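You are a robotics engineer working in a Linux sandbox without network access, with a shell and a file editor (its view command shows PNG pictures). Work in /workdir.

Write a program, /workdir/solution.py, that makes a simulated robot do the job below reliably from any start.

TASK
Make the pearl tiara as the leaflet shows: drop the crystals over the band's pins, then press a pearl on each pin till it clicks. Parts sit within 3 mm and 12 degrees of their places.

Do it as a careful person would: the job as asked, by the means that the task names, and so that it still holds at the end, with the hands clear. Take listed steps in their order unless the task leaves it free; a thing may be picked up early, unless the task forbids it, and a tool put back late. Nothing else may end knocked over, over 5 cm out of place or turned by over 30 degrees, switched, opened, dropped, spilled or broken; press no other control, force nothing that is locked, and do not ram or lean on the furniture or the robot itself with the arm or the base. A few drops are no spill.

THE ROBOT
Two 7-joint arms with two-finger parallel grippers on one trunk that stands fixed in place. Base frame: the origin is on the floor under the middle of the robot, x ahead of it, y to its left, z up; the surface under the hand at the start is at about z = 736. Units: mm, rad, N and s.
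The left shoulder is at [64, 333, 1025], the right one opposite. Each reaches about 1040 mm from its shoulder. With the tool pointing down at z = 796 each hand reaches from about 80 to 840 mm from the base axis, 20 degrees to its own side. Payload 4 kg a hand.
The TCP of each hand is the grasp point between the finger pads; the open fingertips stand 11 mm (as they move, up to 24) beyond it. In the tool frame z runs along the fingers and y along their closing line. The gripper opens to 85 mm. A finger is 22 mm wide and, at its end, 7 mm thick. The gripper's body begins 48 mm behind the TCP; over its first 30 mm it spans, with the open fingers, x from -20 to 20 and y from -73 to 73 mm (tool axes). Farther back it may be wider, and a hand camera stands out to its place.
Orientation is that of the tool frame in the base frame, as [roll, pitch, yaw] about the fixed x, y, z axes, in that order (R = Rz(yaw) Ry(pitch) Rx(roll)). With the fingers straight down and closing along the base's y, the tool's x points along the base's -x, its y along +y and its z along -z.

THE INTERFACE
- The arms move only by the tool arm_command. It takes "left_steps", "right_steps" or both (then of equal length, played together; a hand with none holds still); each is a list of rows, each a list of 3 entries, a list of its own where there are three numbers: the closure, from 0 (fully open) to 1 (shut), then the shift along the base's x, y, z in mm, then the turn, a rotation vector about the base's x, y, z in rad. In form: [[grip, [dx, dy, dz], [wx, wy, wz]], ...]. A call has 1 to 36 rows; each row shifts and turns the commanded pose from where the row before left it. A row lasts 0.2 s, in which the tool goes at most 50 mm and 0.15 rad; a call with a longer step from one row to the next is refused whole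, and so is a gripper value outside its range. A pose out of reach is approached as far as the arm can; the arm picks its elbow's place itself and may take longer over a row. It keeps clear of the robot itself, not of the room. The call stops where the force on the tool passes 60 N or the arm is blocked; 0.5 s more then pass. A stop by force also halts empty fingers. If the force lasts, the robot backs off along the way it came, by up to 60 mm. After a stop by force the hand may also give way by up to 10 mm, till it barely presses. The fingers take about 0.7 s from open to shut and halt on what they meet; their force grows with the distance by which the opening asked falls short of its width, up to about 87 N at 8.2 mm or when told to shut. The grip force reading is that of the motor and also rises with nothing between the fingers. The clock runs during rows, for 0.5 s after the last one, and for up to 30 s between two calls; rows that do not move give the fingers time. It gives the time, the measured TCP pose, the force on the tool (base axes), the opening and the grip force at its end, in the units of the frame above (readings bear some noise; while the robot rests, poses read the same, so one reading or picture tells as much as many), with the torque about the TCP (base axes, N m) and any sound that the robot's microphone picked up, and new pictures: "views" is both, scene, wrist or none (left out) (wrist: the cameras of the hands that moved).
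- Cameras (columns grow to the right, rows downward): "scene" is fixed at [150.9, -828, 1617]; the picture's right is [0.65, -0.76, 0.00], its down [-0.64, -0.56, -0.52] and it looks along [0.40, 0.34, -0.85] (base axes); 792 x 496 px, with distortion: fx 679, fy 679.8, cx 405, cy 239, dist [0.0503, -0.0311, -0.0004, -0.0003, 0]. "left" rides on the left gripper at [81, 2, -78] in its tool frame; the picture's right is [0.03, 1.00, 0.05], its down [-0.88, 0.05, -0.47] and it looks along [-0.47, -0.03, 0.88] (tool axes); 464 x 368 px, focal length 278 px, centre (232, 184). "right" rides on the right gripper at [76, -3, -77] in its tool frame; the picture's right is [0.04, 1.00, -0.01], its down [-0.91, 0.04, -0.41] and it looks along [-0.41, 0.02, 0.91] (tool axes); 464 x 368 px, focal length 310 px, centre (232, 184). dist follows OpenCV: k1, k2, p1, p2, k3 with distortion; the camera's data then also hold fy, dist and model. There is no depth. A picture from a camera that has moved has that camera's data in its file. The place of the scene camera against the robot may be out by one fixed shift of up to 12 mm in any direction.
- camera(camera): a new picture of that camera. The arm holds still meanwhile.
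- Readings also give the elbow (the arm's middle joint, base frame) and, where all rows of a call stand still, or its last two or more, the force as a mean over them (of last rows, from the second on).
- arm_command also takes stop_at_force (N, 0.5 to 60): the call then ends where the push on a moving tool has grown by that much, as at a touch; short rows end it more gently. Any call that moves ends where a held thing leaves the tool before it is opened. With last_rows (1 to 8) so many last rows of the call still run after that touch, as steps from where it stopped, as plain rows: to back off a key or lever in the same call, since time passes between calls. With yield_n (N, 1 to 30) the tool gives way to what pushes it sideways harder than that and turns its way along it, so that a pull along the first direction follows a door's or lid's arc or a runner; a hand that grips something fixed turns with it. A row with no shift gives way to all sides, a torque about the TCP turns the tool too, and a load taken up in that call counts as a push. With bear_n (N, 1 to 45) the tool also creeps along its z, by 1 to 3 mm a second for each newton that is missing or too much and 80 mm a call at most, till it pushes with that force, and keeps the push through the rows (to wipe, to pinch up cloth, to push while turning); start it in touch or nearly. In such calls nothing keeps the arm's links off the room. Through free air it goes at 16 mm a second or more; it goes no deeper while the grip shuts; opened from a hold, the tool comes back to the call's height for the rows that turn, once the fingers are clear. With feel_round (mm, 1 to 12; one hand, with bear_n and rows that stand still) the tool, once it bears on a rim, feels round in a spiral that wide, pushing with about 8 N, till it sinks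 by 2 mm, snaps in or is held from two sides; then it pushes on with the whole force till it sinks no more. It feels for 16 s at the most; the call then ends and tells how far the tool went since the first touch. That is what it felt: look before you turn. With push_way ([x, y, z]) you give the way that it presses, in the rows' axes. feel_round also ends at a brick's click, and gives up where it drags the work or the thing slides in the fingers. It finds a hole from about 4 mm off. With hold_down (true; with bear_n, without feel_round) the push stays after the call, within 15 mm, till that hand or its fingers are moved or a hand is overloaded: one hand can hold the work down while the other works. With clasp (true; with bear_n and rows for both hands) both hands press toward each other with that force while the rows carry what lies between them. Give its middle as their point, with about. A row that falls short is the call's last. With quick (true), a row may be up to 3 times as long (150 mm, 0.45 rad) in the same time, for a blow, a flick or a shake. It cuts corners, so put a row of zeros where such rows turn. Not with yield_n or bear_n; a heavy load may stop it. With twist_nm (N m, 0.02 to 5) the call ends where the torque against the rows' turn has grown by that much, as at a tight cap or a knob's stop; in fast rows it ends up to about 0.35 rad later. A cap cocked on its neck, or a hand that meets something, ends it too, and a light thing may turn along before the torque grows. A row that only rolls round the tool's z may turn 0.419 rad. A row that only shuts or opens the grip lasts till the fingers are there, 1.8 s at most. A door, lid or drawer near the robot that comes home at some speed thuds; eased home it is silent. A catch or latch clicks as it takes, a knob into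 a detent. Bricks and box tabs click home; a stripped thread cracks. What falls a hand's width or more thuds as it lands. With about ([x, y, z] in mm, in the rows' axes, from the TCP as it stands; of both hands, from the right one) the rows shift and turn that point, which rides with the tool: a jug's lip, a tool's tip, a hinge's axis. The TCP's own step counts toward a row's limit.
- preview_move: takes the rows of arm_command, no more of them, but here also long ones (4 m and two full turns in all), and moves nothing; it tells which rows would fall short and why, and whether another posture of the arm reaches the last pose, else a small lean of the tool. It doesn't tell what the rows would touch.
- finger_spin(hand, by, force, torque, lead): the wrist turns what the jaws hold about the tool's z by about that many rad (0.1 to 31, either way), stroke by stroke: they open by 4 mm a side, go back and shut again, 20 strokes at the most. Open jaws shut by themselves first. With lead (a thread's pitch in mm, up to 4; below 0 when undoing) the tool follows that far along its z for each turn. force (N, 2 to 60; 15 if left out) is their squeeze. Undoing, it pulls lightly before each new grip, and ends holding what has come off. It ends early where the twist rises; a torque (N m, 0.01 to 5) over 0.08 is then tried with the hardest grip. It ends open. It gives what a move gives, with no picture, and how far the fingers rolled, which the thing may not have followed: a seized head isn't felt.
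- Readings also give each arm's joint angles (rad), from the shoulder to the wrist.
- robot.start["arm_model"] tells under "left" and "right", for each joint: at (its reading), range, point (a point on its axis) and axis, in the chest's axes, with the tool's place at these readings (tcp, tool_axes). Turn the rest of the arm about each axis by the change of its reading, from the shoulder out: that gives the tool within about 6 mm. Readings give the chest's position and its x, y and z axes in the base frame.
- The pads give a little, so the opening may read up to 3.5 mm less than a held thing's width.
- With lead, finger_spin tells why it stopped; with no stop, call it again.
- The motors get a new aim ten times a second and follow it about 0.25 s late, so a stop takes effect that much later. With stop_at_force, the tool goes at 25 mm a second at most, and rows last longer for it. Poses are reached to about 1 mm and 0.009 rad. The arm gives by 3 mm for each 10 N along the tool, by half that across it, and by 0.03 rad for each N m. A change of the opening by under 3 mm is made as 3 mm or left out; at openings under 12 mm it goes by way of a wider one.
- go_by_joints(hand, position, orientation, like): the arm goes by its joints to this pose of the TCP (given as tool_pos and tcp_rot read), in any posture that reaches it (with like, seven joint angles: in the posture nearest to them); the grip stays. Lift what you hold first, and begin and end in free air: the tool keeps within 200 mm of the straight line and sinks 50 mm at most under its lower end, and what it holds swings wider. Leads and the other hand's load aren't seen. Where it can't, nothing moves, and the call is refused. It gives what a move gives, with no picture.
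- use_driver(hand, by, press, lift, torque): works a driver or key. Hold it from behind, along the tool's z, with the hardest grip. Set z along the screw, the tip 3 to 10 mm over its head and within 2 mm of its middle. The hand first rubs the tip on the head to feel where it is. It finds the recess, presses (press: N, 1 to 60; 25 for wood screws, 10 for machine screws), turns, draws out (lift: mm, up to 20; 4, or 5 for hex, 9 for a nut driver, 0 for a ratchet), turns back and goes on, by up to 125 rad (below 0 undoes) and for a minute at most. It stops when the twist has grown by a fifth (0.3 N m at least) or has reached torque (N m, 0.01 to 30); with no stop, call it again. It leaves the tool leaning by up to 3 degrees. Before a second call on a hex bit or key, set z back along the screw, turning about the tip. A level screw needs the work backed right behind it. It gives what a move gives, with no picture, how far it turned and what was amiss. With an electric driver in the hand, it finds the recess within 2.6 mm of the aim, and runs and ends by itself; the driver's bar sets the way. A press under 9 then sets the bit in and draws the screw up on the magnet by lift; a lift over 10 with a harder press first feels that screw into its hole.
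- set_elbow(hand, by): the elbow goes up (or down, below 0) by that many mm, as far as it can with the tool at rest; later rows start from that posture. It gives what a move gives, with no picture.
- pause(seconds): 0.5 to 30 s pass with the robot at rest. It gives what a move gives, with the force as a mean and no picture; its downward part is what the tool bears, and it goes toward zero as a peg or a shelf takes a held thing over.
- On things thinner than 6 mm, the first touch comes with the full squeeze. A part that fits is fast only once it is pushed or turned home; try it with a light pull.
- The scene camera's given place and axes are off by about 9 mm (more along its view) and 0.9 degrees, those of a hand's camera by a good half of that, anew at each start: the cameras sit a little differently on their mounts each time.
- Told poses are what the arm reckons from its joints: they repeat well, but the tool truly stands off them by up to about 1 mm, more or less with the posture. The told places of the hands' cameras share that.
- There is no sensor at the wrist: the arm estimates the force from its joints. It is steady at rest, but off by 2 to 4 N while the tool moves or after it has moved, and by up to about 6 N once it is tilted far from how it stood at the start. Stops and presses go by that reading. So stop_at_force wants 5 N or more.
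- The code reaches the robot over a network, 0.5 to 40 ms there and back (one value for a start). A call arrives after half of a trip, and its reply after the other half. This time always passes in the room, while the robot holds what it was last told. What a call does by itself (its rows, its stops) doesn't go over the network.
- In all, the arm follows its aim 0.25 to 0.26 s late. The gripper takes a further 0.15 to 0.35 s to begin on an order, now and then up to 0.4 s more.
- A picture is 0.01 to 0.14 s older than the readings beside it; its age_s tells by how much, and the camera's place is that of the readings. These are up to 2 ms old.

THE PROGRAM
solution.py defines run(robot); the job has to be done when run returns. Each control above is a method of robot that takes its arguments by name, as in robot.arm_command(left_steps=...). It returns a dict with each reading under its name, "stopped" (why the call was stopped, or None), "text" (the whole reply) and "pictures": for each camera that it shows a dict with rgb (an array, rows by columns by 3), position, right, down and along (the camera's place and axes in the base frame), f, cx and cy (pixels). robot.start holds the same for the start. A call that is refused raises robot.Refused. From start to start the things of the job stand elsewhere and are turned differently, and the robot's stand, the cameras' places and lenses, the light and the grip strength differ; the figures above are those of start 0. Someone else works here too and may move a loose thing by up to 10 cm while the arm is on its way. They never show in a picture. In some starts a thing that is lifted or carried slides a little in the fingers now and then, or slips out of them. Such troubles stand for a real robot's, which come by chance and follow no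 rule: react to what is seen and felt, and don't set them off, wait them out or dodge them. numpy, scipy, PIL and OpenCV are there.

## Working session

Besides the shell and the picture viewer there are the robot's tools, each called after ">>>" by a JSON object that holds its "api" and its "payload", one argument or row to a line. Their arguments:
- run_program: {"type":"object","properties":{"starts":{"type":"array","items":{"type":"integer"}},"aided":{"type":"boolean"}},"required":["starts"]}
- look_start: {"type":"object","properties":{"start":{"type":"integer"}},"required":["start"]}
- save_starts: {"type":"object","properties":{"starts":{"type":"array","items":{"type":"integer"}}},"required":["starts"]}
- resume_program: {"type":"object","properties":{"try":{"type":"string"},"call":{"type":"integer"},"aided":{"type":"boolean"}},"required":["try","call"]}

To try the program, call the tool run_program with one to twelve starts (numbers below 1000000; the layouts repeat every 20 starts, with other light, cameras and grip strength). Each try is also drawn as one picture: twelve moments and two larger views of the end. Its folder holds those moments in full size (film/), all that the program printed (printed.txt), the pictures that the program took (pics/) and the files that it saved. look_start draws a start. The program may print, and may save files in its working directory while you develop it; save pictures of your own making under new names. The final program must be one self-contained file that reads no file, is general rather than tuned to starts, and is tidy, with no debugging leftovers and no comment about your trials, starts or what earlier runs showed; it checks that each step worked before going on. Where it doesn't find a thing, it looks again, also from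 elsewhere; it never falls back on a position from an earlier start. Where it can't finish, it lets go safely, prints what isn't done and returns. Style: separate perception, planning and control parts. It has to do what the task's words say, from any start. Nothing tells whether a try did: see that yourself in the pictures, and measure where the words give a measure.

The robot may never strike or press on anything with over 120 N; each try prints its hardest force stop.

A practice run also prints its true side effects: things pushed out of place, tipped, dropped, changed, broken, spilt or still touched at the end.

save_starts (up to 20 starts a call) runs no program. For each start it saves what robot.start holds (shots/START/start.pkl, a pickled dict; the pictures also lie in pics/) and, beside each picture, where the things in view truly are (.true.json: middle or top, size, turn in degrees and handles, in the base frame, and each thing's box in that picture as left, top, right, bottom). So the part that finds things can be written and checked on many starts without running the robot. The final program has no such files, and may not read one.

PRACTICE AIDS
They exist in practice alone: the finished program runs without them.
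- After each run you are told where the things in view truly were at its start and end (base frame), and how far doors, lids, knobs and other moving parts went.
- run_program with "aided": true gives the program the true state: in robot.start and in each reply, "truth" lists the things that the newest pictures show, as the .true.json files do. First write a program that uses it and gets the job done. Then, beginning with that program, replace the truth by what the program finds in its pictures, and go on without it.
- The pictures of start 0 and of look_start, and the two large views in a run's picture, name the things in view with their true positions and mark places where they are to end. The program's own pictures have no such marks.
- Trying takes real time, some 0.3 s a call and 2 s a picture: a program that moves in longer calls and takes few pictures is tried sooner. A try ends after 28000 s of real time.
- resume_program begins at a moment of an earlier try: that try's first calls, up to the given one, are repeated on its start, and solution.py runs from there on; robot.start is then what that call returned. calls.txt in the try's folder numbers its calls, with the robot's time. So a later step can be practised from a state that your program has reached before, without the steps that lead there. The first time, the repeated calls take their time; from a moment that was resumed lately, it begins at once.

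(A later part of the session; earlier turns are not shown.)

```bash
        """The best grasp of any bead of this kind; if none is known for sure, the cloth is searched anew."""
        for place, distance, angles in SEARCH_LOOKS:
            if any(bead.kind is kind and bead.evidence > SURE_EVIDENCE for bead in self.loose):
                break
            self.hand.asked_opening = FULL_OPENING
            self.travel(self.board.to_world(place), tool_rotation(*np.radians(angles)), self.hand.focus(distance))
            self.note_beads(self.hand.look())
        grasps = [plan_grasp(bead, self.tiara, self.loose, favoured_yaw) for bead in self.loose if bead.kind is kind]
        if not grasps:
            raise DeadEnd(f"no {kind.name} was found")
        return min(grasps, key=lambda grasp: (grasp.bead.evidence <= SURE_EVIDENCE, grasp.cost))

    # ---- taking and holding a bead ----

    def pick(self, kind, favoured_yaw):
        """Take a bead of this kind, after a close look has shown it to be there still."""
        hand = self.hand
        self.rise()
        grasp = self.choose(kind, favoured_yaw)
        place = grasp.bead.centre
        self.forget(grasp.bead)
        hand.asked_opening = self.width(kind) + GRIP_PLAY
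        self.travel(place + 24 * UP, grasp.rotation, grasp.point)
        seen = self.note_beads(hand.look(), place, 45.0)
        bead = next((bead for bead in seen if bead.kind is kind and level_distance(bead.centre, place) < 4), None)
        if bead is None:
            raise Setback(f"the {kind.name} was not at its place")
        self.forget(bead)
        hand.move(bead.centre + 4 * UP, grasp.rotation, grasp.point, pace=3.0, stop_at_force=TOUCH_FORCE)
        if hand.to_world(grasp.point)[2] > bead.centre[2] + 7:
            raise Setback(f"the fingers could not get down to the {kind.name}")
        hand.ease_down(bead.centre, grasp.point)
        hand.grip(self.width(kind) - SQUEEZE)
        self.grasp = replace(grasp, bead=bead, point=hand.to_tool(bead.centre) * (1, 0, 1))
        if not -1.8 < hand.opening - self.width(kind) < 1.0:
            self.let_go()
            raise Setback(f"the fingers did not close on a {kind.name}")

    def let_go(self):
        self.hand.grip(self.width(self.grasp.bead.kind) + GRIP_PLAY)
        self.grasp = None

    def check_hold(self):
        kind = self.grasp.bead.kind
        if self.hand.opening < self.width(kind) - SQUEEZE / 2:
            self.let_go()
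            raise Slip(f"the {kind.name} slipped out of the fingers")

    def put_back(self):
        """Stand a bead that is still in the fingers where it was taken."""
        if self.grasp:
            bead, rotation, point = self.grasp.bead, self.grasp.rotation, self.grasp.point
            self.travel(bead.centre + 20 * UP, rotation, point)
            self.hand.move(bead.centre, rotation, point, pace=1.0, stop_at_force=TOUCH_FORCE)
            self.let_go()
            self.loose.append(bead)

    # ---- mounting a bead ----

    def inspect(self, rotation):
        """From over the former, see how the band lies. Gives where the held bead now is in the tool frame."""
        hand, point = self.hand, self.grasp.point
        sight = rotation @ (point - hand.camera_place)
        before_wood = self.board.to_world(FORMER_HEIGHT * UP) + sight / sight[2] * 62
        self.rise()
        hand.move(within_reach(before_wood - rotation @ point, rotation), rotation, pace=25.0)
        view = hand.look(margin=0)
        self.check_hold()
        self.tiara = track_band(view, self.tiara)
        return point + rotation.T @ slide_in_hand(view, hand.to_world(point), self.grasp.bead.kind, self.board.scale)

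    def thread(self, kind, pin):
        """Lower the held bead onto the pin. One that stops on the pin's tip is lifted and aimed anew."""
        hand = self.hand
        rotation = tool_rotation(placing_yaw(self.tiara.band, pin), self.grasp.lean)
        least_depth, fall = (3.0, 0.0) if kind.is_pearl else (7.0, 2.0)
        for offset in AIM_OFFSETS:
            point = self.inspect(rotation) + offset
            entry = self.tiara.band.pin_tip(pin) + kind.foot * self.board.scale * UP
            end = self.tiara.seat(kind, pin) + fall * UP
            self.travel(entry + 6 * UP, rotation, point)
            hand.ease_down(entry + 1.5 * UP, point)
            self.check_hold()
            hand.shift((end - hand.to_world(point)) * UP, pace=0.7, stop_at_force=TOUCH_FORCE)
            self.check_hold()
            if hand.heard_click or hand.to_world(point)[2] < entry[2] - least_depth:
                return
        raise Setback(f"the {kind.name} did not go onto its pin")

    def is_seated(self, kind, pin):
        """Whether a bead of this kind shows at its seat; in doubt it is looked at from more sides."""
        fits = []
        for yaw, enough in zip(checking_yaws(self.tiara.band, pin), SEATED_FITS):
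            self.travel(np.r_[self.tiara.seat(kind, pin)[:2], self.safe_height], tool_rotation(yaw))
            view = self.hand.look(margin=0)
            self.tiara = track_band(view, self.tiara)
            fits.append(fit_outline(view, self.tiara.seat(kind, pin), kind, self.board.scale, 1.25)[1])
            if np.mean(fits) > enough:
                return True
        return False

    def press_home(self, kind, pin):
        """Push with the shut fingertips on a pearl that sits on its pin but has not clicked."""
        hand, tips = self.hand, fingertip_reach(0.0) * UP
        for _ in range(3):
            self.rise()
            hand.grip(0.0)
            self.tiara = track_band(hand.look(), self.tiara)
            top = self.tiara.seat(kind, pin) + (kind.height - kind.foot) * self.board.scale * UP
            self.travel(top + 10 * UP, tool_rotation(placing_yaw(self.tiara.band, pin)), tips)
            hand.ease_down(top + 3 * UP, tips)
            hand.press(tips, top[2] - 3.0)
            if hand.heard_click:
                return
        raise DeadEnd(f"the {kind.name} on pin {pin} does not click")

    def try_step(self, kind, pin, favoured_yaw):
        """Take a bead and put it on the pin. Tells whether it is seen there afterwards."""
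        try:
            self.pick(kind, favoured_yaw)
            self.thread(kind, pin)
            if kind.is_pearl:
                self.hand.press(self.grasp.point, self.tiara.seat(kind, pin)[2] - 2.0)
            self.let_go()
        except Slip as slip:
            print(f"Pin {pin}: {slip}.")
        except Setback as setback:
            print(f"Pin {pin}: {setback}.")
            self.put_back()
            return False
        return self.is_seated(kind, pin)

    # ---- the whole job ----

    def make(self):
        self.find_board()
        for kind, pin in LEAFLET:
            self.hand.heard_click = False
            if not any(self.try_step(kind, pin, yaw) for yaw in FAVOURED_YAWS):
                raise DeadEnd(f"the {kind.name} could not be put on pin {pin}")
            if kind.is_pearl and not self.hand.heard_click:
                self.press_home(kind, pin)
            self.tiara = replace(self.tiara, mounted=self.tiara.mounted + ((kind, pin),))

    def withdraw(self):
        """Set down what is still held and take the hand well clear of the work."""
        if self.board:
            self.put_back()
            self.travel(self.board.to_world((-60, 0, 220)), tool_rotation(0.0))


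def run(robot):
    job = Job(robot)
    try:
        job.make()
        print("The tiara is finished: every bead was seen on its pin and every pearl clicked.")
    except (DeadEnd, robot.Refused) as reason:
        missing = ", ".join(f"{kind.name} on pin {pin}" for kind, pin in job.steps_left)
        print(f"Stopped: {reason}. Not done: {missing}.")
    job.withdraw()
E
awk 'length>120{print FILENAME": "FNR}' final/tiara.py; python3 -m pyflakes final/tiara.py 2>&1 | head
cat > final/faults.py <<'E'


import pickle
np.set_printoptions(precision=2,suppress=True,linewidth=200,legacy='1.25')
_out=open('out.txt','w',buffering=1);_N=[0]
def dbg(*a): print(f'[{_N[0]}]',*[round(float(x),2) if isinstance(x,(float,np.floating)) else x for x in a],file=_out)
class Spy:
    def __init__(s,r): s._r=r; s.start=r.start; s.Refused=r.Refused; s._f=open('log.pks','wb'); pickle.dump((0,'start',{},r.start),s._f)
    def __getattr__(s,n):
        def f(**k):
            o=getattr(s._r,n)(**k); _N[0]+=1; pickle.dump((_N[0],n,k,o),s._f); s._f.flush()
            x=[l[:80] for l in o['text'].split('\n') if not l.startswith(('left','right_','right joints','chest','time')) and 'as much as' not in l]
            if x: dbg('##',x)
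            return o
        return f
_Job,_run=Job,run
class Job(_Job):
    done=set()
    def pick(self,kind,yaw):
        n=len(self.tiara.mounted);first=n not in self.done;self.done.add(n)
        if first and n==8: self.loose=[];dbg('FAULT forgot all')
        _Job.pick(self,kind,yaw);g=self.grasp;dbg('picked',n,kind.name,g.bead.centre)
        err={1:(3,0,0),2:(-2,0,2.5),9:(-3,0,0),10:(0,0,2.5),11:(0,0,-2)}.get(n)
        if first and err: self.grasp=replace(g,point=g.point+err);dbg('FAULT offset',err)
        if first and n==3: self.rise();self.hand.grip(22);self.hand.grip(3);dbg('FAULT drop')
        if n in(8,13): self.hand.press=self.skip
    def skip(self,*a): del self.hand.press;dbg('FAULT no press')
    def inspect(self,r):
        p=_Job.inspect(self,r);dbg(' slide',p-self.grasp.point);return p
    def press_home(self,k,p): _Job.press_home(self,k,p);dbg('pressed home')
def run(robot): _run(Spy(robot))
E
cat final/tiara.py final/faults.py > solution.py; (cd /tmp && python3 /workdir/solution.py)
```

```text
python3.13: No module named pyflakes
```

>>> {"api": "run_program", "payload": {
  "starts": [34,1150,342,15],
  "aided": true
}}

```text
start 34: the program ran to its end; ended at 681 s after 540 calls; force stops 0; side effects: none; picture: runs/012_start34/film.png
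truly, at the start (base frame, mm): green tiara crystal middle [525.0, -686.0, 755.0], turned 91.0 degrees; green tiara crystal middle [649.0, -365.0, 755.0], turned -69.0 degrees; pink tiara crystal middle [626.0, -672.0, 755.0], turned 102.0 degrees; large blue tiara crystal middle [651.0, -322.0, 756.0], turned -159.0 degrees; large blue tiara crystal middle [546.0, -390.0, 756.0], turned 131.0 degrees; green tiara crystal middle [591.0, -609.0, 755.0], turned -65.0 degrees; pink tiara crystal middle [531.0, -321.0, 755.0], turned -83.0 degrees; green tiara crystal middle [581.0, -669.0, 755.0], turned 5.0 degrees; round tiara pearl middle [582.0, -364.0, 756.0], turned 35.0 degrees; round tiara pearl middle [482.0, -657.0, 756.0], turned 67.0 degrees; round tiara pearl middle [497.0, -352.0, 756.0], turned 86.0 degrees; tiara drop pearl middle [474.0, -368.0, 761.0], turned -178.0 degrees; round tiara pearl middle [483.0, -605.0, 756.0], turned -93.0 degrees; round tiara pearl middle [647.0, -614.0, 756.0], turned -16.0 degrees; round tiara pearl middle [533.0, -594.0, 756.0], turned -134.0 degrees; tiara band middle [536.0, -503.0, 772.0], turned -93.0 degrees
truly, at the end (base frame, mm): green tiara crystal middle [500.0, -475.0, 767.0], turned 159.0 degrees; green tiara crystal middle [517.0, -453.0, 767.0], turned 145.0 degrees; pink tiara crystal middle [498.0, -529.0, 776.0], turned 169.0 degrees; large blue tiara crystal middle [493.0, -502.0, 781.0], turned -115.0 degrees; large blue tiara crystal middle [494.0, -502.0, 768.0], turned 172.0 degrees; green tiara crystal middle [498.0, -529.0, 767.0], turned 6.0 degrees; pink tiara crystal middle [501.0, -475.0, 776.0], turned -61.0 degrees; green tiara crystal middle [513.0, -552.0, 767.0], turned 102.0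 degrees; round tiara pearl middle [537.0, -567.0, 768.0], turned -29.0 degrees; round tiara pearl middle [500.0, -475.0, 788.0], turned 83.0 degrees; round tiara pearl middle [498.0, -529.0, 788.0], turned 154.0 degrees; tiara drop pearl middle [493.0, -502.0, 798.0], turned -134.0 degrees; round tiara pearl middle [513.0, -552.0, 778.0], turned 0.0 degrees; round tiara pearl middle [542.0, -440.0, 768.0], turned -43.0 degrees; round tiara pearl middle [518.0, -453.0, 778.0], turned -161.0 degrees; tiara band middle [536.0, -504.0, 772.0], turned -92.0 degrees
Pin 1: the green crystal slipped out of the fingers.
Pin 2: the round pearl was not at its place.
The tiara is finished: every bead was seen on its pin and every pearl clicked.

start 1150: the program ran to its end; ended at 786 s after 618 calls; force stops 0; side effects: none; picture: runs/012_start1150/film.png
truly, at the start (base frame, mm): green tiara crystal middle [800.0, -538.0, 755.0], turned -165.0 degrees; green tiara crystal middle [729.0, -243.0, 755.0], turned 151.0 degrees; pink tiara crystal middle [771.0, -603.0, 755.0], turned 44.0 degrees; large blue tiara crystal middle [756.0, -283.0, 756.0], turned -85.0 degrees; large blue tiara crystal middle [721.0, -597.0, 756.0], turned 143.0 degrees; green tiara crystal middle [627.0, -578.0, 755.0], turned 102.0 degrees; pink tiara crystal middle [620.0, -277.0, 755.0], turned 71.0 degrees; green tiara crystal middle [647.0, -627.0, 755.0], turned -13.0 degrees; round tiara pearl middle [713.0, -292.0, 756.0], turned -129.0 degrees; round tiara pearl middle [678.0, -615.0, 756.0], turned 156.0 degrees; round tiara pearl middle [669.0, -257.0, 756.0], turned -111.0 degrees; tiara drop pearl middle [603.0, -338.0, 760.0], turned -157.0 degrees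; round tiara pearl middle [725.0, -563.0, 756.0], turned 103.0 degrees; round tiara pearl middle [653.0, -336.0, 756.0], turned 169.0 degrees; round tiara pearl middle [678.0, -581.0, 756.0], turned 137.0 degrees; blue petal stone middle [434.0, -80.0, 755.0], turned -116.0 degrees
truly, at the end (base frame, mm): green tiara crystal middle [649.0, -396.0, 766.0], turned -136.0 degrees; green tiara crystal middle [636.0, -421.0, 766.0], turned -141.0 degrees; pink tiara crystal middle [635.0, -420.0, 776.0], turned 119.0 degrees; large blue tiara crystal middle [633.0, -448.0, 781.0], turned -31.0 degrees; large blue tiara crystal middle [633.0, -447.0, 768.0], turned -162.0 degrees; green tiara crystal middle [642.0, -474.0, 766.0], turned 179.0 degrees; pink tiara crystal middle [642.0, -474.0, 776.0], turned 151.0 degrees; green tiara crystal middle [661.0, -494.0, 766.0], turned 89.0 degrees; round tiara pearl middle [649.0, -396.0, 778.0], turned -123.0 degrees; round tiara pearl middle [686.0, -505.0, 768.0], turned 96.0 degrees; round tiara pearl middle [642.0, -474.0, 788.0], turned -33.0 degrees; tiara drop pearl middle [633.0, -448.0, 798.0], turned -103.0 degrees; round tiara pearl middle [635.0, -420.0, 788.0], turned 133.0 degrees; round tiara pearl middle [661.0, -494.0, 778.0], turned -89.0 degrees; round tiara pearl middle [671.0, -379.0, 768.0], turned 119.0 degrees; tiara band middle [675.0, -443.0, 771.0], turned -83.0 degrees
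Pin 1: the green crystal slipped out of the fingers.
The tiara is finished: every bead was seen on its pin and every pearl clicked.

start 342: the program ran to its end; ended at 453 s after 343 calls; force stops 0; side effects: none; picture: runs/012_start342/film.png
truly, at the start (base frame, mm): green tiara crystal middle [703.0, -301.0, 756.0], turned 26.0 degrees; green tiara crystal middle [649.0, -263.0, 756.0], turned 58.0 degrees; pink tiara crystal middle [601.0, -323.0, 756.0], turned -7.0 degrees; large blue tiara crystal middle [711.0, -593.0, 758.0], turned -90.0 degrees; large blue tiara crystal middle [706.0, -527.0, 758.0], turned -132.0 degrees; green tiara crystal middle [659.0, -545.0, 756.0], turned -91.0 degrees; pink tiara crystal middle [778.0, -534.0, 756.0], turned -34.0 degrees; green tiara crystal middle [636.0, -633.0, 756.0], turned 129.0 degrees; round tiara pearl middle [626.0, -340.0, 758.0], turned 144.0 degrees; round tiara pearl middle [608.0, -297.0, 758.0], turned 152.0 degrees; round tiara pearl middle [536.0, -303.0, 758.0], turned 130.0 degrees; tiara drop pearl middle [568.0, -350.0, 762.0], turned 163.0 degrees; round tiara pearl middle [758.0, -592.0, 758.0], turned -18.0 degrees; round tiara pearl middle [671.0, -626.0, 758.0], turned -167.0 degrees; round tiara pearl middle [619.0, -594.0, 758.0], turned 47.0 degrees; tiara band middle [642.0, -453.0, 773.0], turned -73.0 degrees
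truly, at the end (base frame, mm): green tiara crystal middle [599.0, -439.0, 768.0], turned 112.0 degrees; green tiara crystal middle [607.0, -414.0, 768.0], turned 60.0 degrees; pink tiara crystal middle [614.0, -489.0, 777.0], turned 23.0 degrees; large blue tiara crystal middle [602.0, -466.0, 769.0], turned -31.0 degrees; large blue tiara crystal middle [601.0, -466.0, 781.0], turned -119.0 degrees; green tiara crystal middle [614.0, -489.0, 768.0], turned -6.0 degrees; pink tiara crystal middle [600.0, -439.0, 777.0], turned 36.0 degrees; green tiara crystal middle [635.0, -505.0, 768.0], turned 63.0 degrees; round tiara pearl middle [626.0, -340.0, 758.0], turned 144.0 degrees; round tiara pearl middle [608.0, -297.0, 758.0], turned 152.0 degrees; round tiara pearl middle [536.0, -303.0, 758.0], turned 130.0 degrees; tiara drop pearl middle [568.0, -350.0, 762.0], turned 163.0 degrees; round tiara pearl middle [758.0, -592.0, 758.0], turned -18.0 degrees; round tiara pearl middle [671.0, -626.0, 758.0], turned -167.0 degrees; round tiara pearl middle [619.0, -594.0, 758.0], turned 47.0 degrees; tiara band middle [641.0, -454.0, 773.0], turned -73.0 degrees
Pin 1: the green crystal slipped out of the fingers.
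Stopped: no pink crystal was found. Not done: pink crystal on pin 1, drop pearl on pin 0, round pearl on pin -1, round pearl on pin 1, round pearl on pin -2, round pearl on pin 2, round pearl on pin -3, round pearl on pin 3.

start 15: the program ran to its end; ended at 736 s after 582 calls; force stops 0; side effects: none; picture: runs/012_start15/film.png
truly, at the start (base frame, mm): green tiara crystal middle [660.0, -237.0, 760.0], turned 172.0 degrees; green tiara crystal middle [684.0, -293.0, 760.0], turned -40.0 degrees; pink tiara crystal middle [721.0, -300.0, 760.0], turned 8.0 degrees; large blue tiara crystal middle [759.0, -240.0, 761.0], turned 19.0 degrees; large blue tiara crystal middle [775.0, -305.0, 761.0], turned 129.0 degrees; green tiara crystal middle [823.0, -523.0, 759.0], turned 103.0 degrees; pink tiara crystal middle [765.0, -549.0, 760.0], turned -87.0 degrees; green tiara crystal middle [718.0, -537.0, 760.0], turned 111.0 degrees; round tiara pearl middle [807.0, -554.0, 761.0], turned -100.0 degrees; round tiara pearl middle [697.0, -567.0, 761.0], turned 10.0 degrees; round tiara pearl middle [695.0, -526.0, 761.0], turned -158.0 degrees; tiara drop pearl middle [651.0, -317.0, 765.0], turned 43.0 degrees; round tiara pearl middle [756.0, -519.0, 761.0], turned -177.0 degrees; round tiara pearl middle [727.0, -579.0, 761.0], turned 37.0 degrees; round tiara pearl middle [689.0, -242.0, 761.0], turned -110.0 degrees; brooch frame middle [629.0, 28.0, 770.0], turned -60.0 degrees
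truly, at the end (base frame, mm): green tiara crystal middle [682.0, -440.0, 771.0], turned -95.0 degrees; green tiara crystal middle [700.0, -459.0, 771.0], turned 64.0 degrees; pink tiara crystal middle [682.0, -440.0, 780.0], turned 85.0 degrees; large blue tiara crystal middle [673.0, -415.0, 772.0], turned 72.0 degrees; large blue tiara crystal middle [674.0, -415.0, 784.0], turned -179.0 degrees; green tiara crystal middle [676.0, -389.0, 771.0], turned 173.0 degrees; pink tiara crystal middle [677.0, -389.0, 780.0], turned -133.0 degrees; green tiara crystal middle [689.0, -367.0, 771.0], turned 174.0 degrees; round tiara pearl middle [724.0, -470.0, 772.0], turned -106.0 degrees; round tiara pearl middle [676.0, -389.0, 791.0], turned 64.0 degrees; round tiara pearl middle [682.0, -440.0, 791.0], turned -81.0 degrees; tiara drop pearl middle [674.0, -415.0, 800.0], turned 96.0 degrees; round tiara pearl middle [689.0, -366.0, 781.0], turned -172.0 degrees; round tiara pearl middle [700.0, -459.0, 781.0], turned 137.0 degrees; round tiara pearl middle [710.0, -351.0, 772.0], turned -81.0 degrees; tiara band middle [714.0, -410.0, 775.0], turned -84.0 degrees
Pin 1: the green crystal slipped out of the fingers.
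Pin 3: the round pearl was not at its place.
The tiara is finished: every bead was seen on its pin and every pearl clicked.
```

```bash
cd /workdir && for d in runs/012_*; do echo "== $d"; cat $d/out.txt | sed 's/ crystal.*//; s/ pearl.*//; s/\[0. 0. 0.\]/0/; s/## ..heard: //; s/^\[[0-9]*\] *//; s/  */ /g' | tr '\n' '|'; echo; done
```

```text
== runs/012_start1150
picked 0 green|slide 0|picked 1 green|FAULT offset (3, 0, 0)|slide 0|slide 0|slide 0|slide 0|picked 2 blue|FAULT offset (-2, 0, 2.5)|slide 0|picked 3 green|FAULT drop|picked 3 green|slide 0|picked 4 green|slide 0|picked 5 pink|slide 0|picked 6 blue|slide 0|picked 7 pink|slide 0|FAULT forgot all|picked 8 drop|slide 0|FAULT no press|snap']|pressed home|picked 9 round|FAULT offset (-3, 0, 0)|slide [1.83 0.72 1.5 ]|snap']|picked 10 round|FAULT offset (0, 0, 2.5)|slide [-1.33 0.76 -1.02]|snap']|picked 11 round|FAULT offset (0, 0, -2)|slide [ 1.14 -0.8 0.94]|snap']|picked 12 round|slide 0|snap']|picked 13 round|slide 0|FAULT no press|snap']|pressed home|picked 14 round|slide 0|snap']|
== runs/012_start15
picked 0 green|slide 0|picked 1 green|FAULT offset (3, 0, 0)|slide [-1.95 -0.78 -1.56]|picked 2 blue|FAULT offset (-2, 0, 2.5)|slide 0|slide 0|slide 0|picked 3 green|FAULT drop|picked 3 green|slide 0|picked 4 green|slide 0|picked 5 pink|slide 0|picked 6 blue|slide 0|picked 7 pink|slide 0|FAULT forgot all|picked 8 drop|slide 0|FAULT no press|snap']|pressed home|picked 9 round|FAULT offset (-3, 0, 0)|slide [1.79 0.19 1.54]|slide [ 1.8 -0.8 1.52]|slide [ 1.92 -0.84 1.64]|snap']|picked 10 round|FAULT offset (0, 0, 2.5)|slide [-1.1 -0.44 -0.9 ]|snap']|picked 11 round|FAULT offset (0, 0, -2)|slide [1.66 0.56 1.4 ]|snap']|picked 12 round|slide 0|snap']|picked 13 round|slide 0|FAULT no press|snap']|pressed home|## ['right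 hand out of reach, approached as far as the arm can: row 2 (row 2: the arm']|picked 14 round|slide 0|snap']|
== runs/012_start34
picked 0 green|slide 0|picked 1 green|FAULT offset (3, 0, 0)|slide [-1.86 -0.63 -1.34]|picked 2 blue|FAULT offset (-2, 0, 2.5)|slide 0|slide 0|picked 3 green|FAULT drop|picked 3 green|slide 0|picked 4 green|slide 0|picked 5 pink|slide 0|picked 6 blue|slide 0|picked 7 pink|slide 0|FAULT forgot all|picked 8 drop|slide 0|snap']|FAULT no press|picked 9 round|FAULT offset (-3, 0, 0)|slide [2.46 0.15 1.92]|snap']|picked 10 round|FAULT offset (0, 0, 2.5)|slide [-1.24 -0.35 -0.9 ]|snap']|pressed home|picked 11 round|FAULT offset (0, 0, -2)|slide [ 1.25 -0.79 0.89]|snap']|picked 12 round|slide 0|snap']|picked 13 round|slide 0|FAULT no press|snap']|pressed home|picked 14 round|slide 0|snap']|
== runs/012_start342
picked 0 green|slide 0|picked 1 green|FAULT offset (3, 0, 0)|slide 0|slide 0|slide 0|slide 0|picked 2 blue|FAULT offset (-2, 0, 2.5)|slide 0|slide 0|picked 3 green|FAULT drop|picked 3 green|slide 0|picked 4 green|slide 0|picked 5 pink|slide 0|picked 6 blue|slide 0|picked 7 pink|slide 0|
```

```bash
cd /workdir && wc -l final/tiara.py final/faults.py && sed -n 1,480p final/tiara.py
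```

```text
  940 final/tiara.py
   31 final/faults.py
  971 total
"""Make the pearl tiara: thread the crystals on the band's pins, then click a pearl on each pin.

The right arm does all the work, guided by its hand camera. Units are mm, rad and N.
"""
import re
from dataclasses import dataclass, replace

import cv2
import numpy as np
from scipy.spatial import ConvexHull
from scipy.spatial.transform import Rotation

# ======================================================================================
# The kit and the gripper (the kit's figures are multiplied by its measured scale)
# ======================================================================================

UP = np.array([0.0, 0.0, 1.0])
ROUGH_WORK_HEIGHT = 752.0
CLOTH_HALF = np.array([94.5, 189.2])
BAND_RADIUS, BAND_HALF_WIDTH, BAND_HEIGHT = 64.5, 2.0, 9.6
COLLAR_RADIUS, COLLAR_HEIGHT = 4.25, 11.4
FORMER_RADIUS, FORMER_HEIGHT = 61.35, 6.1
PINS = range(-3, 4)
PIN_STEP = np.radians(24.0)
PIN_LENGTHS = (31.0, 25.5, 15.8, 6.3)
FINGER_HALF_WIDTH, FINGER_THICKNESS = 11.0, 7.5
FULL_OPENING = 85.0


def turn_z(angle):
    return Rotation.from_rotvec(UP * angle).as_matrix()


def unit(vectors):
    return vectors / np.linalg.norm(vectors, axis=-1, keepdims=True)


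def level_distance(a, b):
    return np.linalg.norm((a - b)[..., :2], axis=-1)


def level_grid(xs, ys, height):
    x, y = np.meshgrid(xs, ys, indexing="ij")
    return np.stack([x, y, np.full_like(x, height)], axis=-1)


@dataclass(frozen=True, eq=False)
class Kind:
    """A kind of bead; `profile` holds (radius, height) pairs, counted from the middle of its widest girth."""
    name: str
    is_pearl: bool
    profile: np.ndarray

    @property
    def width(self):
        return 2 * self.profile[:, 0].max()

    @property
    def foot(self):
        return -self.profile[:, 1].min()

    @property
    def height(self):
        return np.ptp(self.profile[:, 1])


def barrel(radius, half_axis, half_height):
    heights = np.linspace(-half_height, half_height, 25)
    return np.column_stack([radius * np.sqrt(1 - (heights / half_axis) ** 2), heights])


GREEN = Kind("green crystal", False, barrel(6.5, 5.7, 4.75))
PINK = Kind("pink crystal", False, barrel(6.5, 5.7, 4.75))
BLUE = Kind("blue crystal", False, barrel(7.95, 7.2, 6.1))
PEARL = Kind("round pearl", True, barrel(6.55, 6.55, 6.0))
DROP = Kind("drop pearl", True,
            np.vstack([barrel(7.55, 7.55, 6.9)[:17], [(6.8, 4.2), (5.4, 8.0), (3.3, 11.5), (1.5, 13.4)]]))

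# The leaflet's steps, one to a line, as (kind, pin); pin 0 is the middle one.
LEAFLET = (
    (GREEN, -2), (GREEN, -1), (BLUE, 0), (GREEN, 1), (GREEN, 2),
    (PINK, -1), (BLUE, 0), (PINK, 1),
    (DROP, 0),
    (PEARL, -1), (PEARL, 1),
    (PEARL, -2), (PEARL, 2),
    (PEARL, -3), (PEARL, 3),
)


@dataclass(frozen=True, eq=False)
class Bead:
    """An upright bead, and how clearly it was seen."""
    kind: Kind
    centre: np.ndarray
    evidence: float = np.inf

    def surface(self, scale):
        angles = np.arange(24)[:, None] * np.pi / 12
        radii, heights = (self.kind.profile[::2] * scale).T
        points = np.stack(np.broadcast_arrays(radii * np.cos(angles), radii * np.sin(angles), heights), axis=-1)
        return self.centre + points.reshape(-1, 3)


@dataclass(frozen=True)
class Board:
    """The pose of the board or the band: the origin is on the cloth under its centre, x away from the middle pin."""
    origin: np.ndarray
    yaw: float
    scale: float = 1.0

    def to_world(self, points):
        return np.asarray(points, float) * self.scale @ turn_z(self.yaw).T + self.origin

    def to_local(self, points):
        return (np.asarray(points, float) - self.origin) @ turn_z(self.yaw) / self.scale

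    def on_pin(self, pin, height):
        """The point on a pin's axis at this height over its collar."""
        angle = pin * PIN_STEP
        return self.to_world([-BAND_RADIUS * np.cos(angle), BAND_RADIUS * np.sin(angle), COLLAR_HEIGHT + height])

    def pin_tip(self, pin):
        return self.on_pin(pin, PIN_LENGTHS[abs(pin)])

    def nudged(self, step):
        return Board(self.origin + step[:3], self.yaw + step[3], self.scale + step[4])


@dataclass(frozen=True)
class Tiara:
    """The band, which has some play in its jig, and the (kind, pin) pairs that are on it, in their order."""
    band: Board
    mounted: tuple = ()

    def seat(self, kind, pin):
        """Where the centre of the next bead on this pin comes to lie."""
        return self.band.on_pin(pin, kind.foot + sum(below.height for below, on in self.mounted if on == pin))

    def solids(self):
        """The pins and their beads, each as points on its surface."""
        section = np.array([(1, 0, 0), (0, 1, 0), (-1, 0, 0), (0, -1, 0)])
        axes = [np.linspace(self.band.on_pin(pin, 0.0), self.band.pin_tip(pin), 8) for pin in PINS]
        beads = [Bead(kind, Tiara(self.band, self.mounted[:count]).seat(kind, pin))
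                 for count, (kind, pin) in enumerate(self.mounted)]
        return ([(axis[:, None] + section).reshape(-1, 3) for axis in axes]
                + [bead.surface(self.band.scale) for bead in beads])


def board_edges():
    """Points on the edges of band, former and cloth: places, tangents, and which of them are the band's."""
    def arc(centre, radius, height, angles):
        cos, sin = np.cos(angles), np.sin(angles)
        columns = (centre[0] - radius * cos, centre[1] + radius * sin, height, sin, cos, 0.0)
        return np.column_stack(np.broadcast_arrays(*columns))

    angles = np.radians(np.arange(-106, 107, 1.5))
    angles = angles[np.abs(angles[:, None] - PIN_STEP * np.array(PINS)).min(axis=1) > 0.1]
    band = [arc((0, 0), BAND_RADIUS + side * BAND_HALF_WIDTH, BAND_HEIGHT, angles) for side in (-1, 1)]
    bulge = np.radians(np.arange(-48, 49, 12))
    for pin in PINS:
        centre = Board(np.zeros(3), 0.0).on_pin(pin, 0.0)
        band.append(arc(centre, COLLAR_RADIUS, COLLAR_HEIGHT, np.r_[bulge, bulge + np.pi] + pin * PIN_STEP))
    rest = [arc((0, 0), FORMER_RADIUS, FORMER_HEIGHT, np.radians(np.arange(124, 237, 1.5)))]
    for along, across in ((0, 1), (1, 0)):
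        steps = np.arange(10 - CLOTH_HALF[along], CLOTH_HALF[along] - 10, 6.0)
        for side in (-1, 1):
            line = np.zeros((len(steps), 6))
            line[:, along], line[:, across], line[:, 3 + along] = steps, side * CLOTH_HALF[across], 1.0
            rest.append(line)
    edges = np.vstack(band + rest)
    return edges[:, :3], edges[:, 3:], np.arange(len(edges)) < sum(map(len, band))


EDGE_POINTS, EDGE_TANGENTS, EDGE_OF_BAND = board_edges()
EDGE_OF_CLOTH = EDGE_POINTS[:, 2] == 0


def fingertip_reach(opening):
    """How far the fingertips stand beyond the TCP."""
    return np.sqrt(57.15 ** 2 - (opening / 2 - 5.5) ** 2) - 32.9


def finger_solids(position, rotation, opening):
    """Convex solids that enclose the fingers and their links."""
    tip, inner = fingertip_reach(opening), opening / 2
    pad = [(FINGER_HALF_WIDTH, y, z) for y in (inner, inner + FINGER_THICKNESS) for z in (tip, tip - 38)]
    holder = [(8, inner + 7, tip - 4), (8, inner + 15, tip - 8), (14, inner + 28, tip - 40), (14, inner, tip - 40)]
    links = [(20, y, z) for y, z in ((inner, tip - 38), (inner + 30, tip - 38), (73, -48), (0, -48))]
    return [np.array([(front * x, side * y, z) for x, y, z in shape for front in (-1, 1)]) @ rotation.T + position
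            for shape in (pad, holder, links) for side in (-1, 1)]


# ======================================================================================
# Perception
# ======================================================================================

# How far a fit may move a pose (x, y, z, yaw, scale) or a camera (shift and turn in its own axes).
FIXED = 1e-6
OVERVIEW_SIGMA = (10, 10, FIXED, 0.1, 0.05)
BOARD_SIGMA = (10, 10, 10, 0.05, 0.05)
BAND_SIGMA = (1.5, 1.5, 0.5, 0.02, FIXED)
MOUNT_SIGMA = (6, 6, 8, 0.015, 0.015, 0.015)
READING_SIGMA = (0.3, 0.3, 0.3, 0.0007, 0.0007, 0.0007)

EDGE_BLOOM = 0.15
DOUBTFUL_EVIDENCE, SURE_EVIDENCE = 0.9, 1.15
PEARL_LUSTRE, PINK_TINT, GREEN_TINT = 0.6, 0.09, 0.21


@dataclass(frozen=True)
class View:
    """A picture with its camera's pose; `free` marks the pixels that nothing known hides."""
    rgb: np.ndarray
    position: np.ndarray
    axes: np.ndarray
    focal: float
    centre: np.ndarray
    free: np.ndarray

    @staticmethod
    def of(picture):
        rgb = np.asarray(picture["rgb"], np.float32)
        axes = Rotation.from_matrix(np.column_stack([picture[k] for k in ("right", "down", "along")])).as_matrix()
        return View(rgb, np.array(picture["position"], float), axes, float(picture["f"]),
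                    np.array([picture["cx"], picture["cy"]]) - 0.5, np.ones(rgb.shape[:2], bool))

    def nudged(self, step):
        """The same picture with the camera shifted and turned in its own axes."""
        return replace(self, position=self.position + self.axes @ step[:3],
                       axes=self.axes @ Rotation.from_rotvec(step[3:]).as_matrix())

    def hiding(self, solids, margin):
        """The same picture with these convex solids (arrays of corners) masked out."""
        hidden = np.zeros(self.free.shape, np.uint8)
        for corners in solids:
            cv2.fillConvexPoly(hidden, cv2.convexHull(np.round(self.project(corners)).astype(np.int32)), 1)
        hidden = cv2.dilate(hidden, np.ones((2 * margin + 1,) * 2, np.uint8))
        return replace(self, free=self.free & (hidden == 0))

    def project(self, points):
        local = (np.asarray(points, float) - self.position) @ self.axes
        return local[..., :2] / np.maximum(local[..., 2:], 5.0) * self.focal + self.centre

    def at_height(self, point, height):
        """Where the line of sight through this point passes the given height."""
        way = point - self.position
        return self.position + way * (height - self.position[2]) / way[..., 2:]

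    def shows(self, pixels):
        rows, columns = self.free.shape
        u, v = np.moveaxis(np.round(pixels).astype(int), -1, 0)
        inside = (u >= 2) & (u < columns - 2) & (v >= 2) & (v < rows - 2)
        return inside & self.free[np.clip(v, 0, rows - 1), np.clip(u, 0, columns - 1)]


def sample(image, pixels):
    """The image's values at a two-dimensional array of pixel places."""
    pixels = np.asarray(pixels, np.float32)
    return cv2.remap(image, pixels[..., 0], pixels[..., 1], cv2.INTER_CUBIC, borderMode=cv2.BORDER_REPLICATE)


def blur(image, sigma):
    return cv2.GaussianBlur(image, (0, 0), sigma)


def blueness(rgb):
    return np.log((np.maximum(rgb[..., 2], 0) + 6) / (np.maximum(rgb[..., 0], 0) + 6))


def spot_board(view):
    """Roughly find the blue cloth with the wooden former in its middle. Gives a Board or None."""
    cell = 5.0
    grid = level_grid(np.arange(150.0, 1050.0, cell), np.arange(-1000.0, 300.0, cell), ROUGH_WORK_HEIGHT)
    pixels = view.project(grid)
    seen = view.shows(pixels).astype(np.float32)
    blue = blueness(sample(blur(view.rgb, 1.5), pixels)) * seen
    reach = np.arange(-240.0, 241.0, cell)
    best_score, best = 0.25, None
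    for yaw in np.radians(np.arange(-60, 61, 3)):
        local = (level_grid(reach, reach, 0.0) @ turn_z(yaw))[..., :2]
        outside = (np.abs(local) - CLOTH_HALF).max(axis=-1)
        radius = np.linalg.norm(local, axis=-1)
        regions = (outside < 0) & (radius > BAND_RADIUS + 3), radius < FORMER_RADIUS, (outside > 0) & (outside < 20)
        means, enough = [], True
        for region in regions:
            kernel = (region / region.sum()).astype(np.float32)
            share = cv2.filter2D(seen, -1, kernel, borderType=cv2.BORDER_CONSTANT)
            means.append(cv2.filter2D(blue, -1, kernel, borderType=cv2.BORDER_CONSTANT) / np.maximum(share, 0.01))
            enough = enough & (share > 0.4)
        cloth, former, table = means
        score = np.sqrt(np.maximum(cloth - former, 0) * np.maximum(cloth - table, 0)) * enough
        at = np.unravel_index(score.argmax(), score.shape)
        if score[at] > best_score:
            best_score, best = score[at], Board(grid[at], yaw)
    return best


def match_edges(view, board, search, edges):
    """For the chosen edge points, the strongest edge within `search` pixels: indices, pixels and normals.

    The band's edges lie close together, so they are left out of a wide search.
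    """
    pixels = view.project(board.to_world(EDGE_POINTS))
    tangents = view.project(board.to_world(EDGE_POINTS + 0.1 * EDGE_TANGENTS)) - pixels
    normals = unit(tangents[:, ::-1] * [1, -1] + 1e-9)
    usable = view.shows(pixels + search * normals) & view.shows(pixels - search * normals)
    index = np.flatnonzero(usable & edges & (~EDGE_OF_BAND | (search < 4)))
    if not len(index):
        return index, pixels[index], normals[index]
    offsets = np.arange(-search - 1, search + 1.01, 0.25)
    profiles = sample(blur(view.rgb, 0.7), pixels[index, None] + normals[index, None] * offsets[:, None])
    light = np.maximum(profiles, 0) ** 2
    change = (light[:, 4:] - light[:, :-4]) / (2 * profiles.mean(axis=(1, 2), keepdims=True) + 10)
    strength = np.linalg.norm(change, axis=-1)
    strength[EDGE_OF_CLOTH[index]] = np.abs(change[EDGE_OF_CLOTH[index]] @ [1.0, 0.0, -1.3])
    rows, peak = np.arange(len(index)), strength.argmax(axis=1)
    inner = np.clip(peak, 2, strength.shape[1] - 3)
    before, at, after = (strength[rows, inner + k] for k in (-2, 0, 2))
    offset = offsets[2 + inner] + 0.25 * (before - after) / np.minimum(before - 2 * at + after, -1e-6)
    good = (peak == inner) & (at > 6)
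    return index[good], (pixels[index] + normals[index] * offset[:, None])[good], normals[index][good]


def fit_board(views, board, searches, board_sigma, mount_sigma=(FIXED,) * 6, edges=True):
    """Fit the board's edges in these views, and with them an error of the camera's mount.

    Gives the board, the mount's correction and, for each view, the share of the band's and the
    former's visible edge points that fit.
    """
    def camera(view, values):
        return view.nudged(values[5:11]).nudged(values[11:])

    def misses(view, values, match):
        index, found, normals = match
        expected = camera(view, values).project(board.nudged(values).to_world(EDGE_POINTS[index]))
        return ((expected - found) * normals).sum(axis=1)

    sigma = np.r_[board_sigma, mount_sigma, np.tile(READING_SIGMA, len(views))]
    state = np.zeros(len(sigma))
    unknowns = [np.r_[0:11, 11 + 6 * k:17 + 6 * k] for k in range(len(views))]
    for search in searches:
        matches = [match_edges(camera(view, state[ids]), board.nudged(state), search, edges)
                   for view, ids in zip(views, unknowns)]
        for _ in range(3):
            normal, slope = np.eye(len(state)), state / sigma
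            for view, ids, match in zip(views, unknowns, matches):
                miss = misses(view, state[ids], match)
                jacobian = np.column_stack([(misses(view, state[ids] + step, match) - miss) / 0.01
                                            for step in np.diag(0.01 * sigma[ids])])
                spread = np.where(EDGE_OF_CLOTH[match[0]], 0.6, 0.3) * search
                weight = 1 / (1 + (5 * miss / search) ** 2) / spread ** 2
                normal[np.ix_(ids, ids)] += jacobian.T @ (jacobian * weight[:, None])
                slope[ids] += jacobian.T @ (miss * weight)
            state -= sigma * np.linalg.solve(normal, slope)
    fitted, mount_error, counted = board.nudged(state), state[5:11], edges & ~EDGE_OF_CLOTH
    shares = []
    for view, ids, match in zip(views, unknowns, matches):
        visible = view.shows(view.nudged(mount_error).project(fitted.to_world(EDGE_POINTS[counted])))
        fitting = (np.abs(misses(view, state[ids], match)) < 0.7) & counted[match[0]]
        shares.append(fitting.sum() / max(visible.sum(), 60))
    return fitted, mount_error, shares


def track_band(view, tiara):
    """The tiara with its band where this view shows it."""
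    view = view.hiding(tiara.solids(), 1)
    guesses = [replace(tiara.band, yaw=tiara.band.yaw + turn) for turn in (0.0, -0.025, 0.025)]
    fits = [fit_board([view], guess, (3, 2, 1.5), BAND_SIGMA, edges=EDGE_OF_BAND) for guess in guesses]
    band, _, (share,) = max(fits, key=lambda fit: fit[2])
    return replace(tiara, band=band) if share > 0.4 else tiara


def outline(view, centres, kind, scale, count=48):
    """Points on the outline of an upright bead as this view sees it, and their outward directions."""
    sight = unit(centres - view.position)
    across = unit(np.cross(view.axes[:, 1], sight))[..., None, :]
    down = np.cross(sight[..., None, :], across)
    angles = np.arange(count)[:, None] * 2 * np.pi / count
    outward = np.cos(angles) * across + np.sin(angles) * down
    rises = np.linspace(-1, 1, 41)
    extents = (kind.profile @ [np.sqrt(1 - rises ** 2), rises]).max(axis=0) * scale + EDGE_BLOOM
    return centres[..., None, :] + outward * np.interp(outward[..., 2:], rises, extents), outward


def fit_outline(view, centre, kind, scale, search):
    """Shift a bead across the line of sight till its outline lies on edges. Gives its centre and the fit, 0 to 1."""
    def change(points, ways):
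        ahead, behind = (sample(image, view.project(points + k * ways[:, None])) for k in (0.3, -0.3))
        return np.linalg.norm(ahead - behind, axis=-1)

    image = blur(np.log(view.rgb + 12), 0.6)
    for span, step in ((search, 0.25), (0.5, 0.04)):
        edge, outward = outline(view, centre, kind, scale)
        sideways = np.roll(outward, len(outward) // 4, axis=0)
        offsets = np.arange(-1.5 * span - 0.5, 1.5 * span + 0.55, 0.05)
        spokes = edge[:, None] + outward[:, None] * offsets[:, None]
        contrast = np.maximum(change(spokes, outward) - change(spokes, sideways), 0)
        evidence = np.tanh(contrast / 0.4) * view.shows(view.project(spokes))
        steps = np.arange(-span, span + step / 2, step)
        shifts = (steps[:, None, None] * outward[0] + steps[None, :, None] * sideways[0]).reshape(-1, 3)
        scores = np.mean([np.interp(shifts @ way, offsets, row) for way, row in zip(outward, evidence)], axis=0)
        centre = centre + shifts[scores.argmax()]
    return centre, scores.max()


def before_cloth(view, board, points):
    """Whether these points are seen against bare cloth."""
    local = board.to_local(view.at_height(points, board.origin[2]))[..., :2]
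    return (np.abs(local) < CLOTH_HALF - 1.0).all(axis=-1) & (np.linalg.norm(local, axis=-1) > BAND_RADIUS + 3)


def rim_contrast(view, board, centres, kind):
    """How evenly, from 0 to 1, a bead at each of these centres stands out from the cloth all round."""
    warmth = blur(np.log(view.rgb @ np.float32([0.6, 0.4, 0.0]) + 8), 0.7)
    edge, outward = outline(view, centres, kind, board.scale, 24)
    inner, outer = view.project(edge - (2.0 if kind.is_pearl else 0.5) * outward), view.project(edge + 1.3 * outward)
    usable = view.shows(outer) & before_cloth(view, board, edge + 1.6 * outward)
    step = sample(warmth, inner) - sample(warmth, outer)
    return (np.tanh(step / 0.15) * usable).sum(axis=-1) / np.maximum(usable.sum(axis=-1), 17)


def appearance(view, board, centre, shape):
    """A bead's colour against the cloth round it (log ratios), and its lustre.

    The lustre is high for a pearl, which is bright within and dark at its rim, and low for a crystal.
    """
    def colours(radii):
        points = centre + outward[:, None] * radii[:, None]
        pixels = view.project(points)
        usable = view.shows(pixels) & before_cloth(view, board, points)
        return np.log(np.maximum(sample(view.rgb, pixels), 1))[usable | ~usable.any()]

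    edge, outward = outline(view, centre, shape, board.scale)
    cloth = np.median(colours(np.arange(10, 15.1)), axis=0)
    core = np.percentile(colours(np.arange(1, 4.1, 0.5))[:, 0], 33)
    rim = sample(view.rgb[..., 0], view.project(edge[:, None] - outward[:, None] * [[0.1], [0.6], [1.1]])).max(axis=1)
    lustre = (core - cloth[0]) + 2 * (core - np.log(max(np.percentile(rim, 35), 1)))
    return np.median(colours(np.arange(2, 5.1, 0.5)), axis=0) - cloth, lustre


def identify(view, board, centre):
    """Tell the kind and the exact place of a bead that lies about here on the cloth."""
    places, fits = {}, {}
    for shape in (GREEN, BLUE, PEARL, DROP):
        places[shape], fits[shape] = fit_outline(view, centre, shape, board.scale, 2.5)
    places[PINK], fits[PINK] = places[GREEN], fits[GREEN]
    shape = max(fits, key=fits.get)
    (red, green, blue), lustre = appearance(view, board, places[shape], shape)
    if lustre > PEARL_LUSTRE:
        kind = DROP if fits[DROP] > fits[PEARL] - 0.1 else PEARL
    elif red - green > PINK_TINT:
        kind = PINK
    else:
        kind = GREEN if green - blue + 0.8 * (fits[GREEN] - fits[BLUE]) > GREEN_TINT else BLUE
    # Either end of the drop passes for a round pearl, so the whole drop's outline counts for more.
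    evidence = fits[kind] * (1.3 if kind is DROP else 1.0) + rim_contrast(view, board, places[kind][None], kind)[0]
    return Bead(kind, view.at_height(places[kind], board.origin[2] + kind.foot * board.scale), evidence)


def distinct(beads):
    """The best sighting of each bead, the clearest first."""
    kept = []
    for bead in sorted(beads, key=lambda bead: -bead.evidence):
        if bead.evidence > DOUBTFUL_EVIDENCE and all(level_distance(bead.centre, other.centre) > 9 for other in kept):
            kept.append(bead)
    return kept


def find_beads(view, board, near=None, within=np.inf):
    """The beads that this view shows on the cloth; if asked, only those near a place."""
    cells = level_grid(*(np.arange(-half, half, 1.0) for half in CLOTH_HALF), PEARL.foot)
    grid = board.to_world(cells)
    usable = view.shows(view.project(grid)) & (unit(view.position - grid)[..., 2] > 0.62)
    usable &= np.linalg.norm(cells[..., :2], axis=-1) > BAND_RADIUS + 7
    if near is not None:
        usable &= level_distance(grid, near) < within
    if not usable.any():
        return []
    scores = np.zeros(usable.shape, np.float32)
    scores[usable] = np.concatenate([
```

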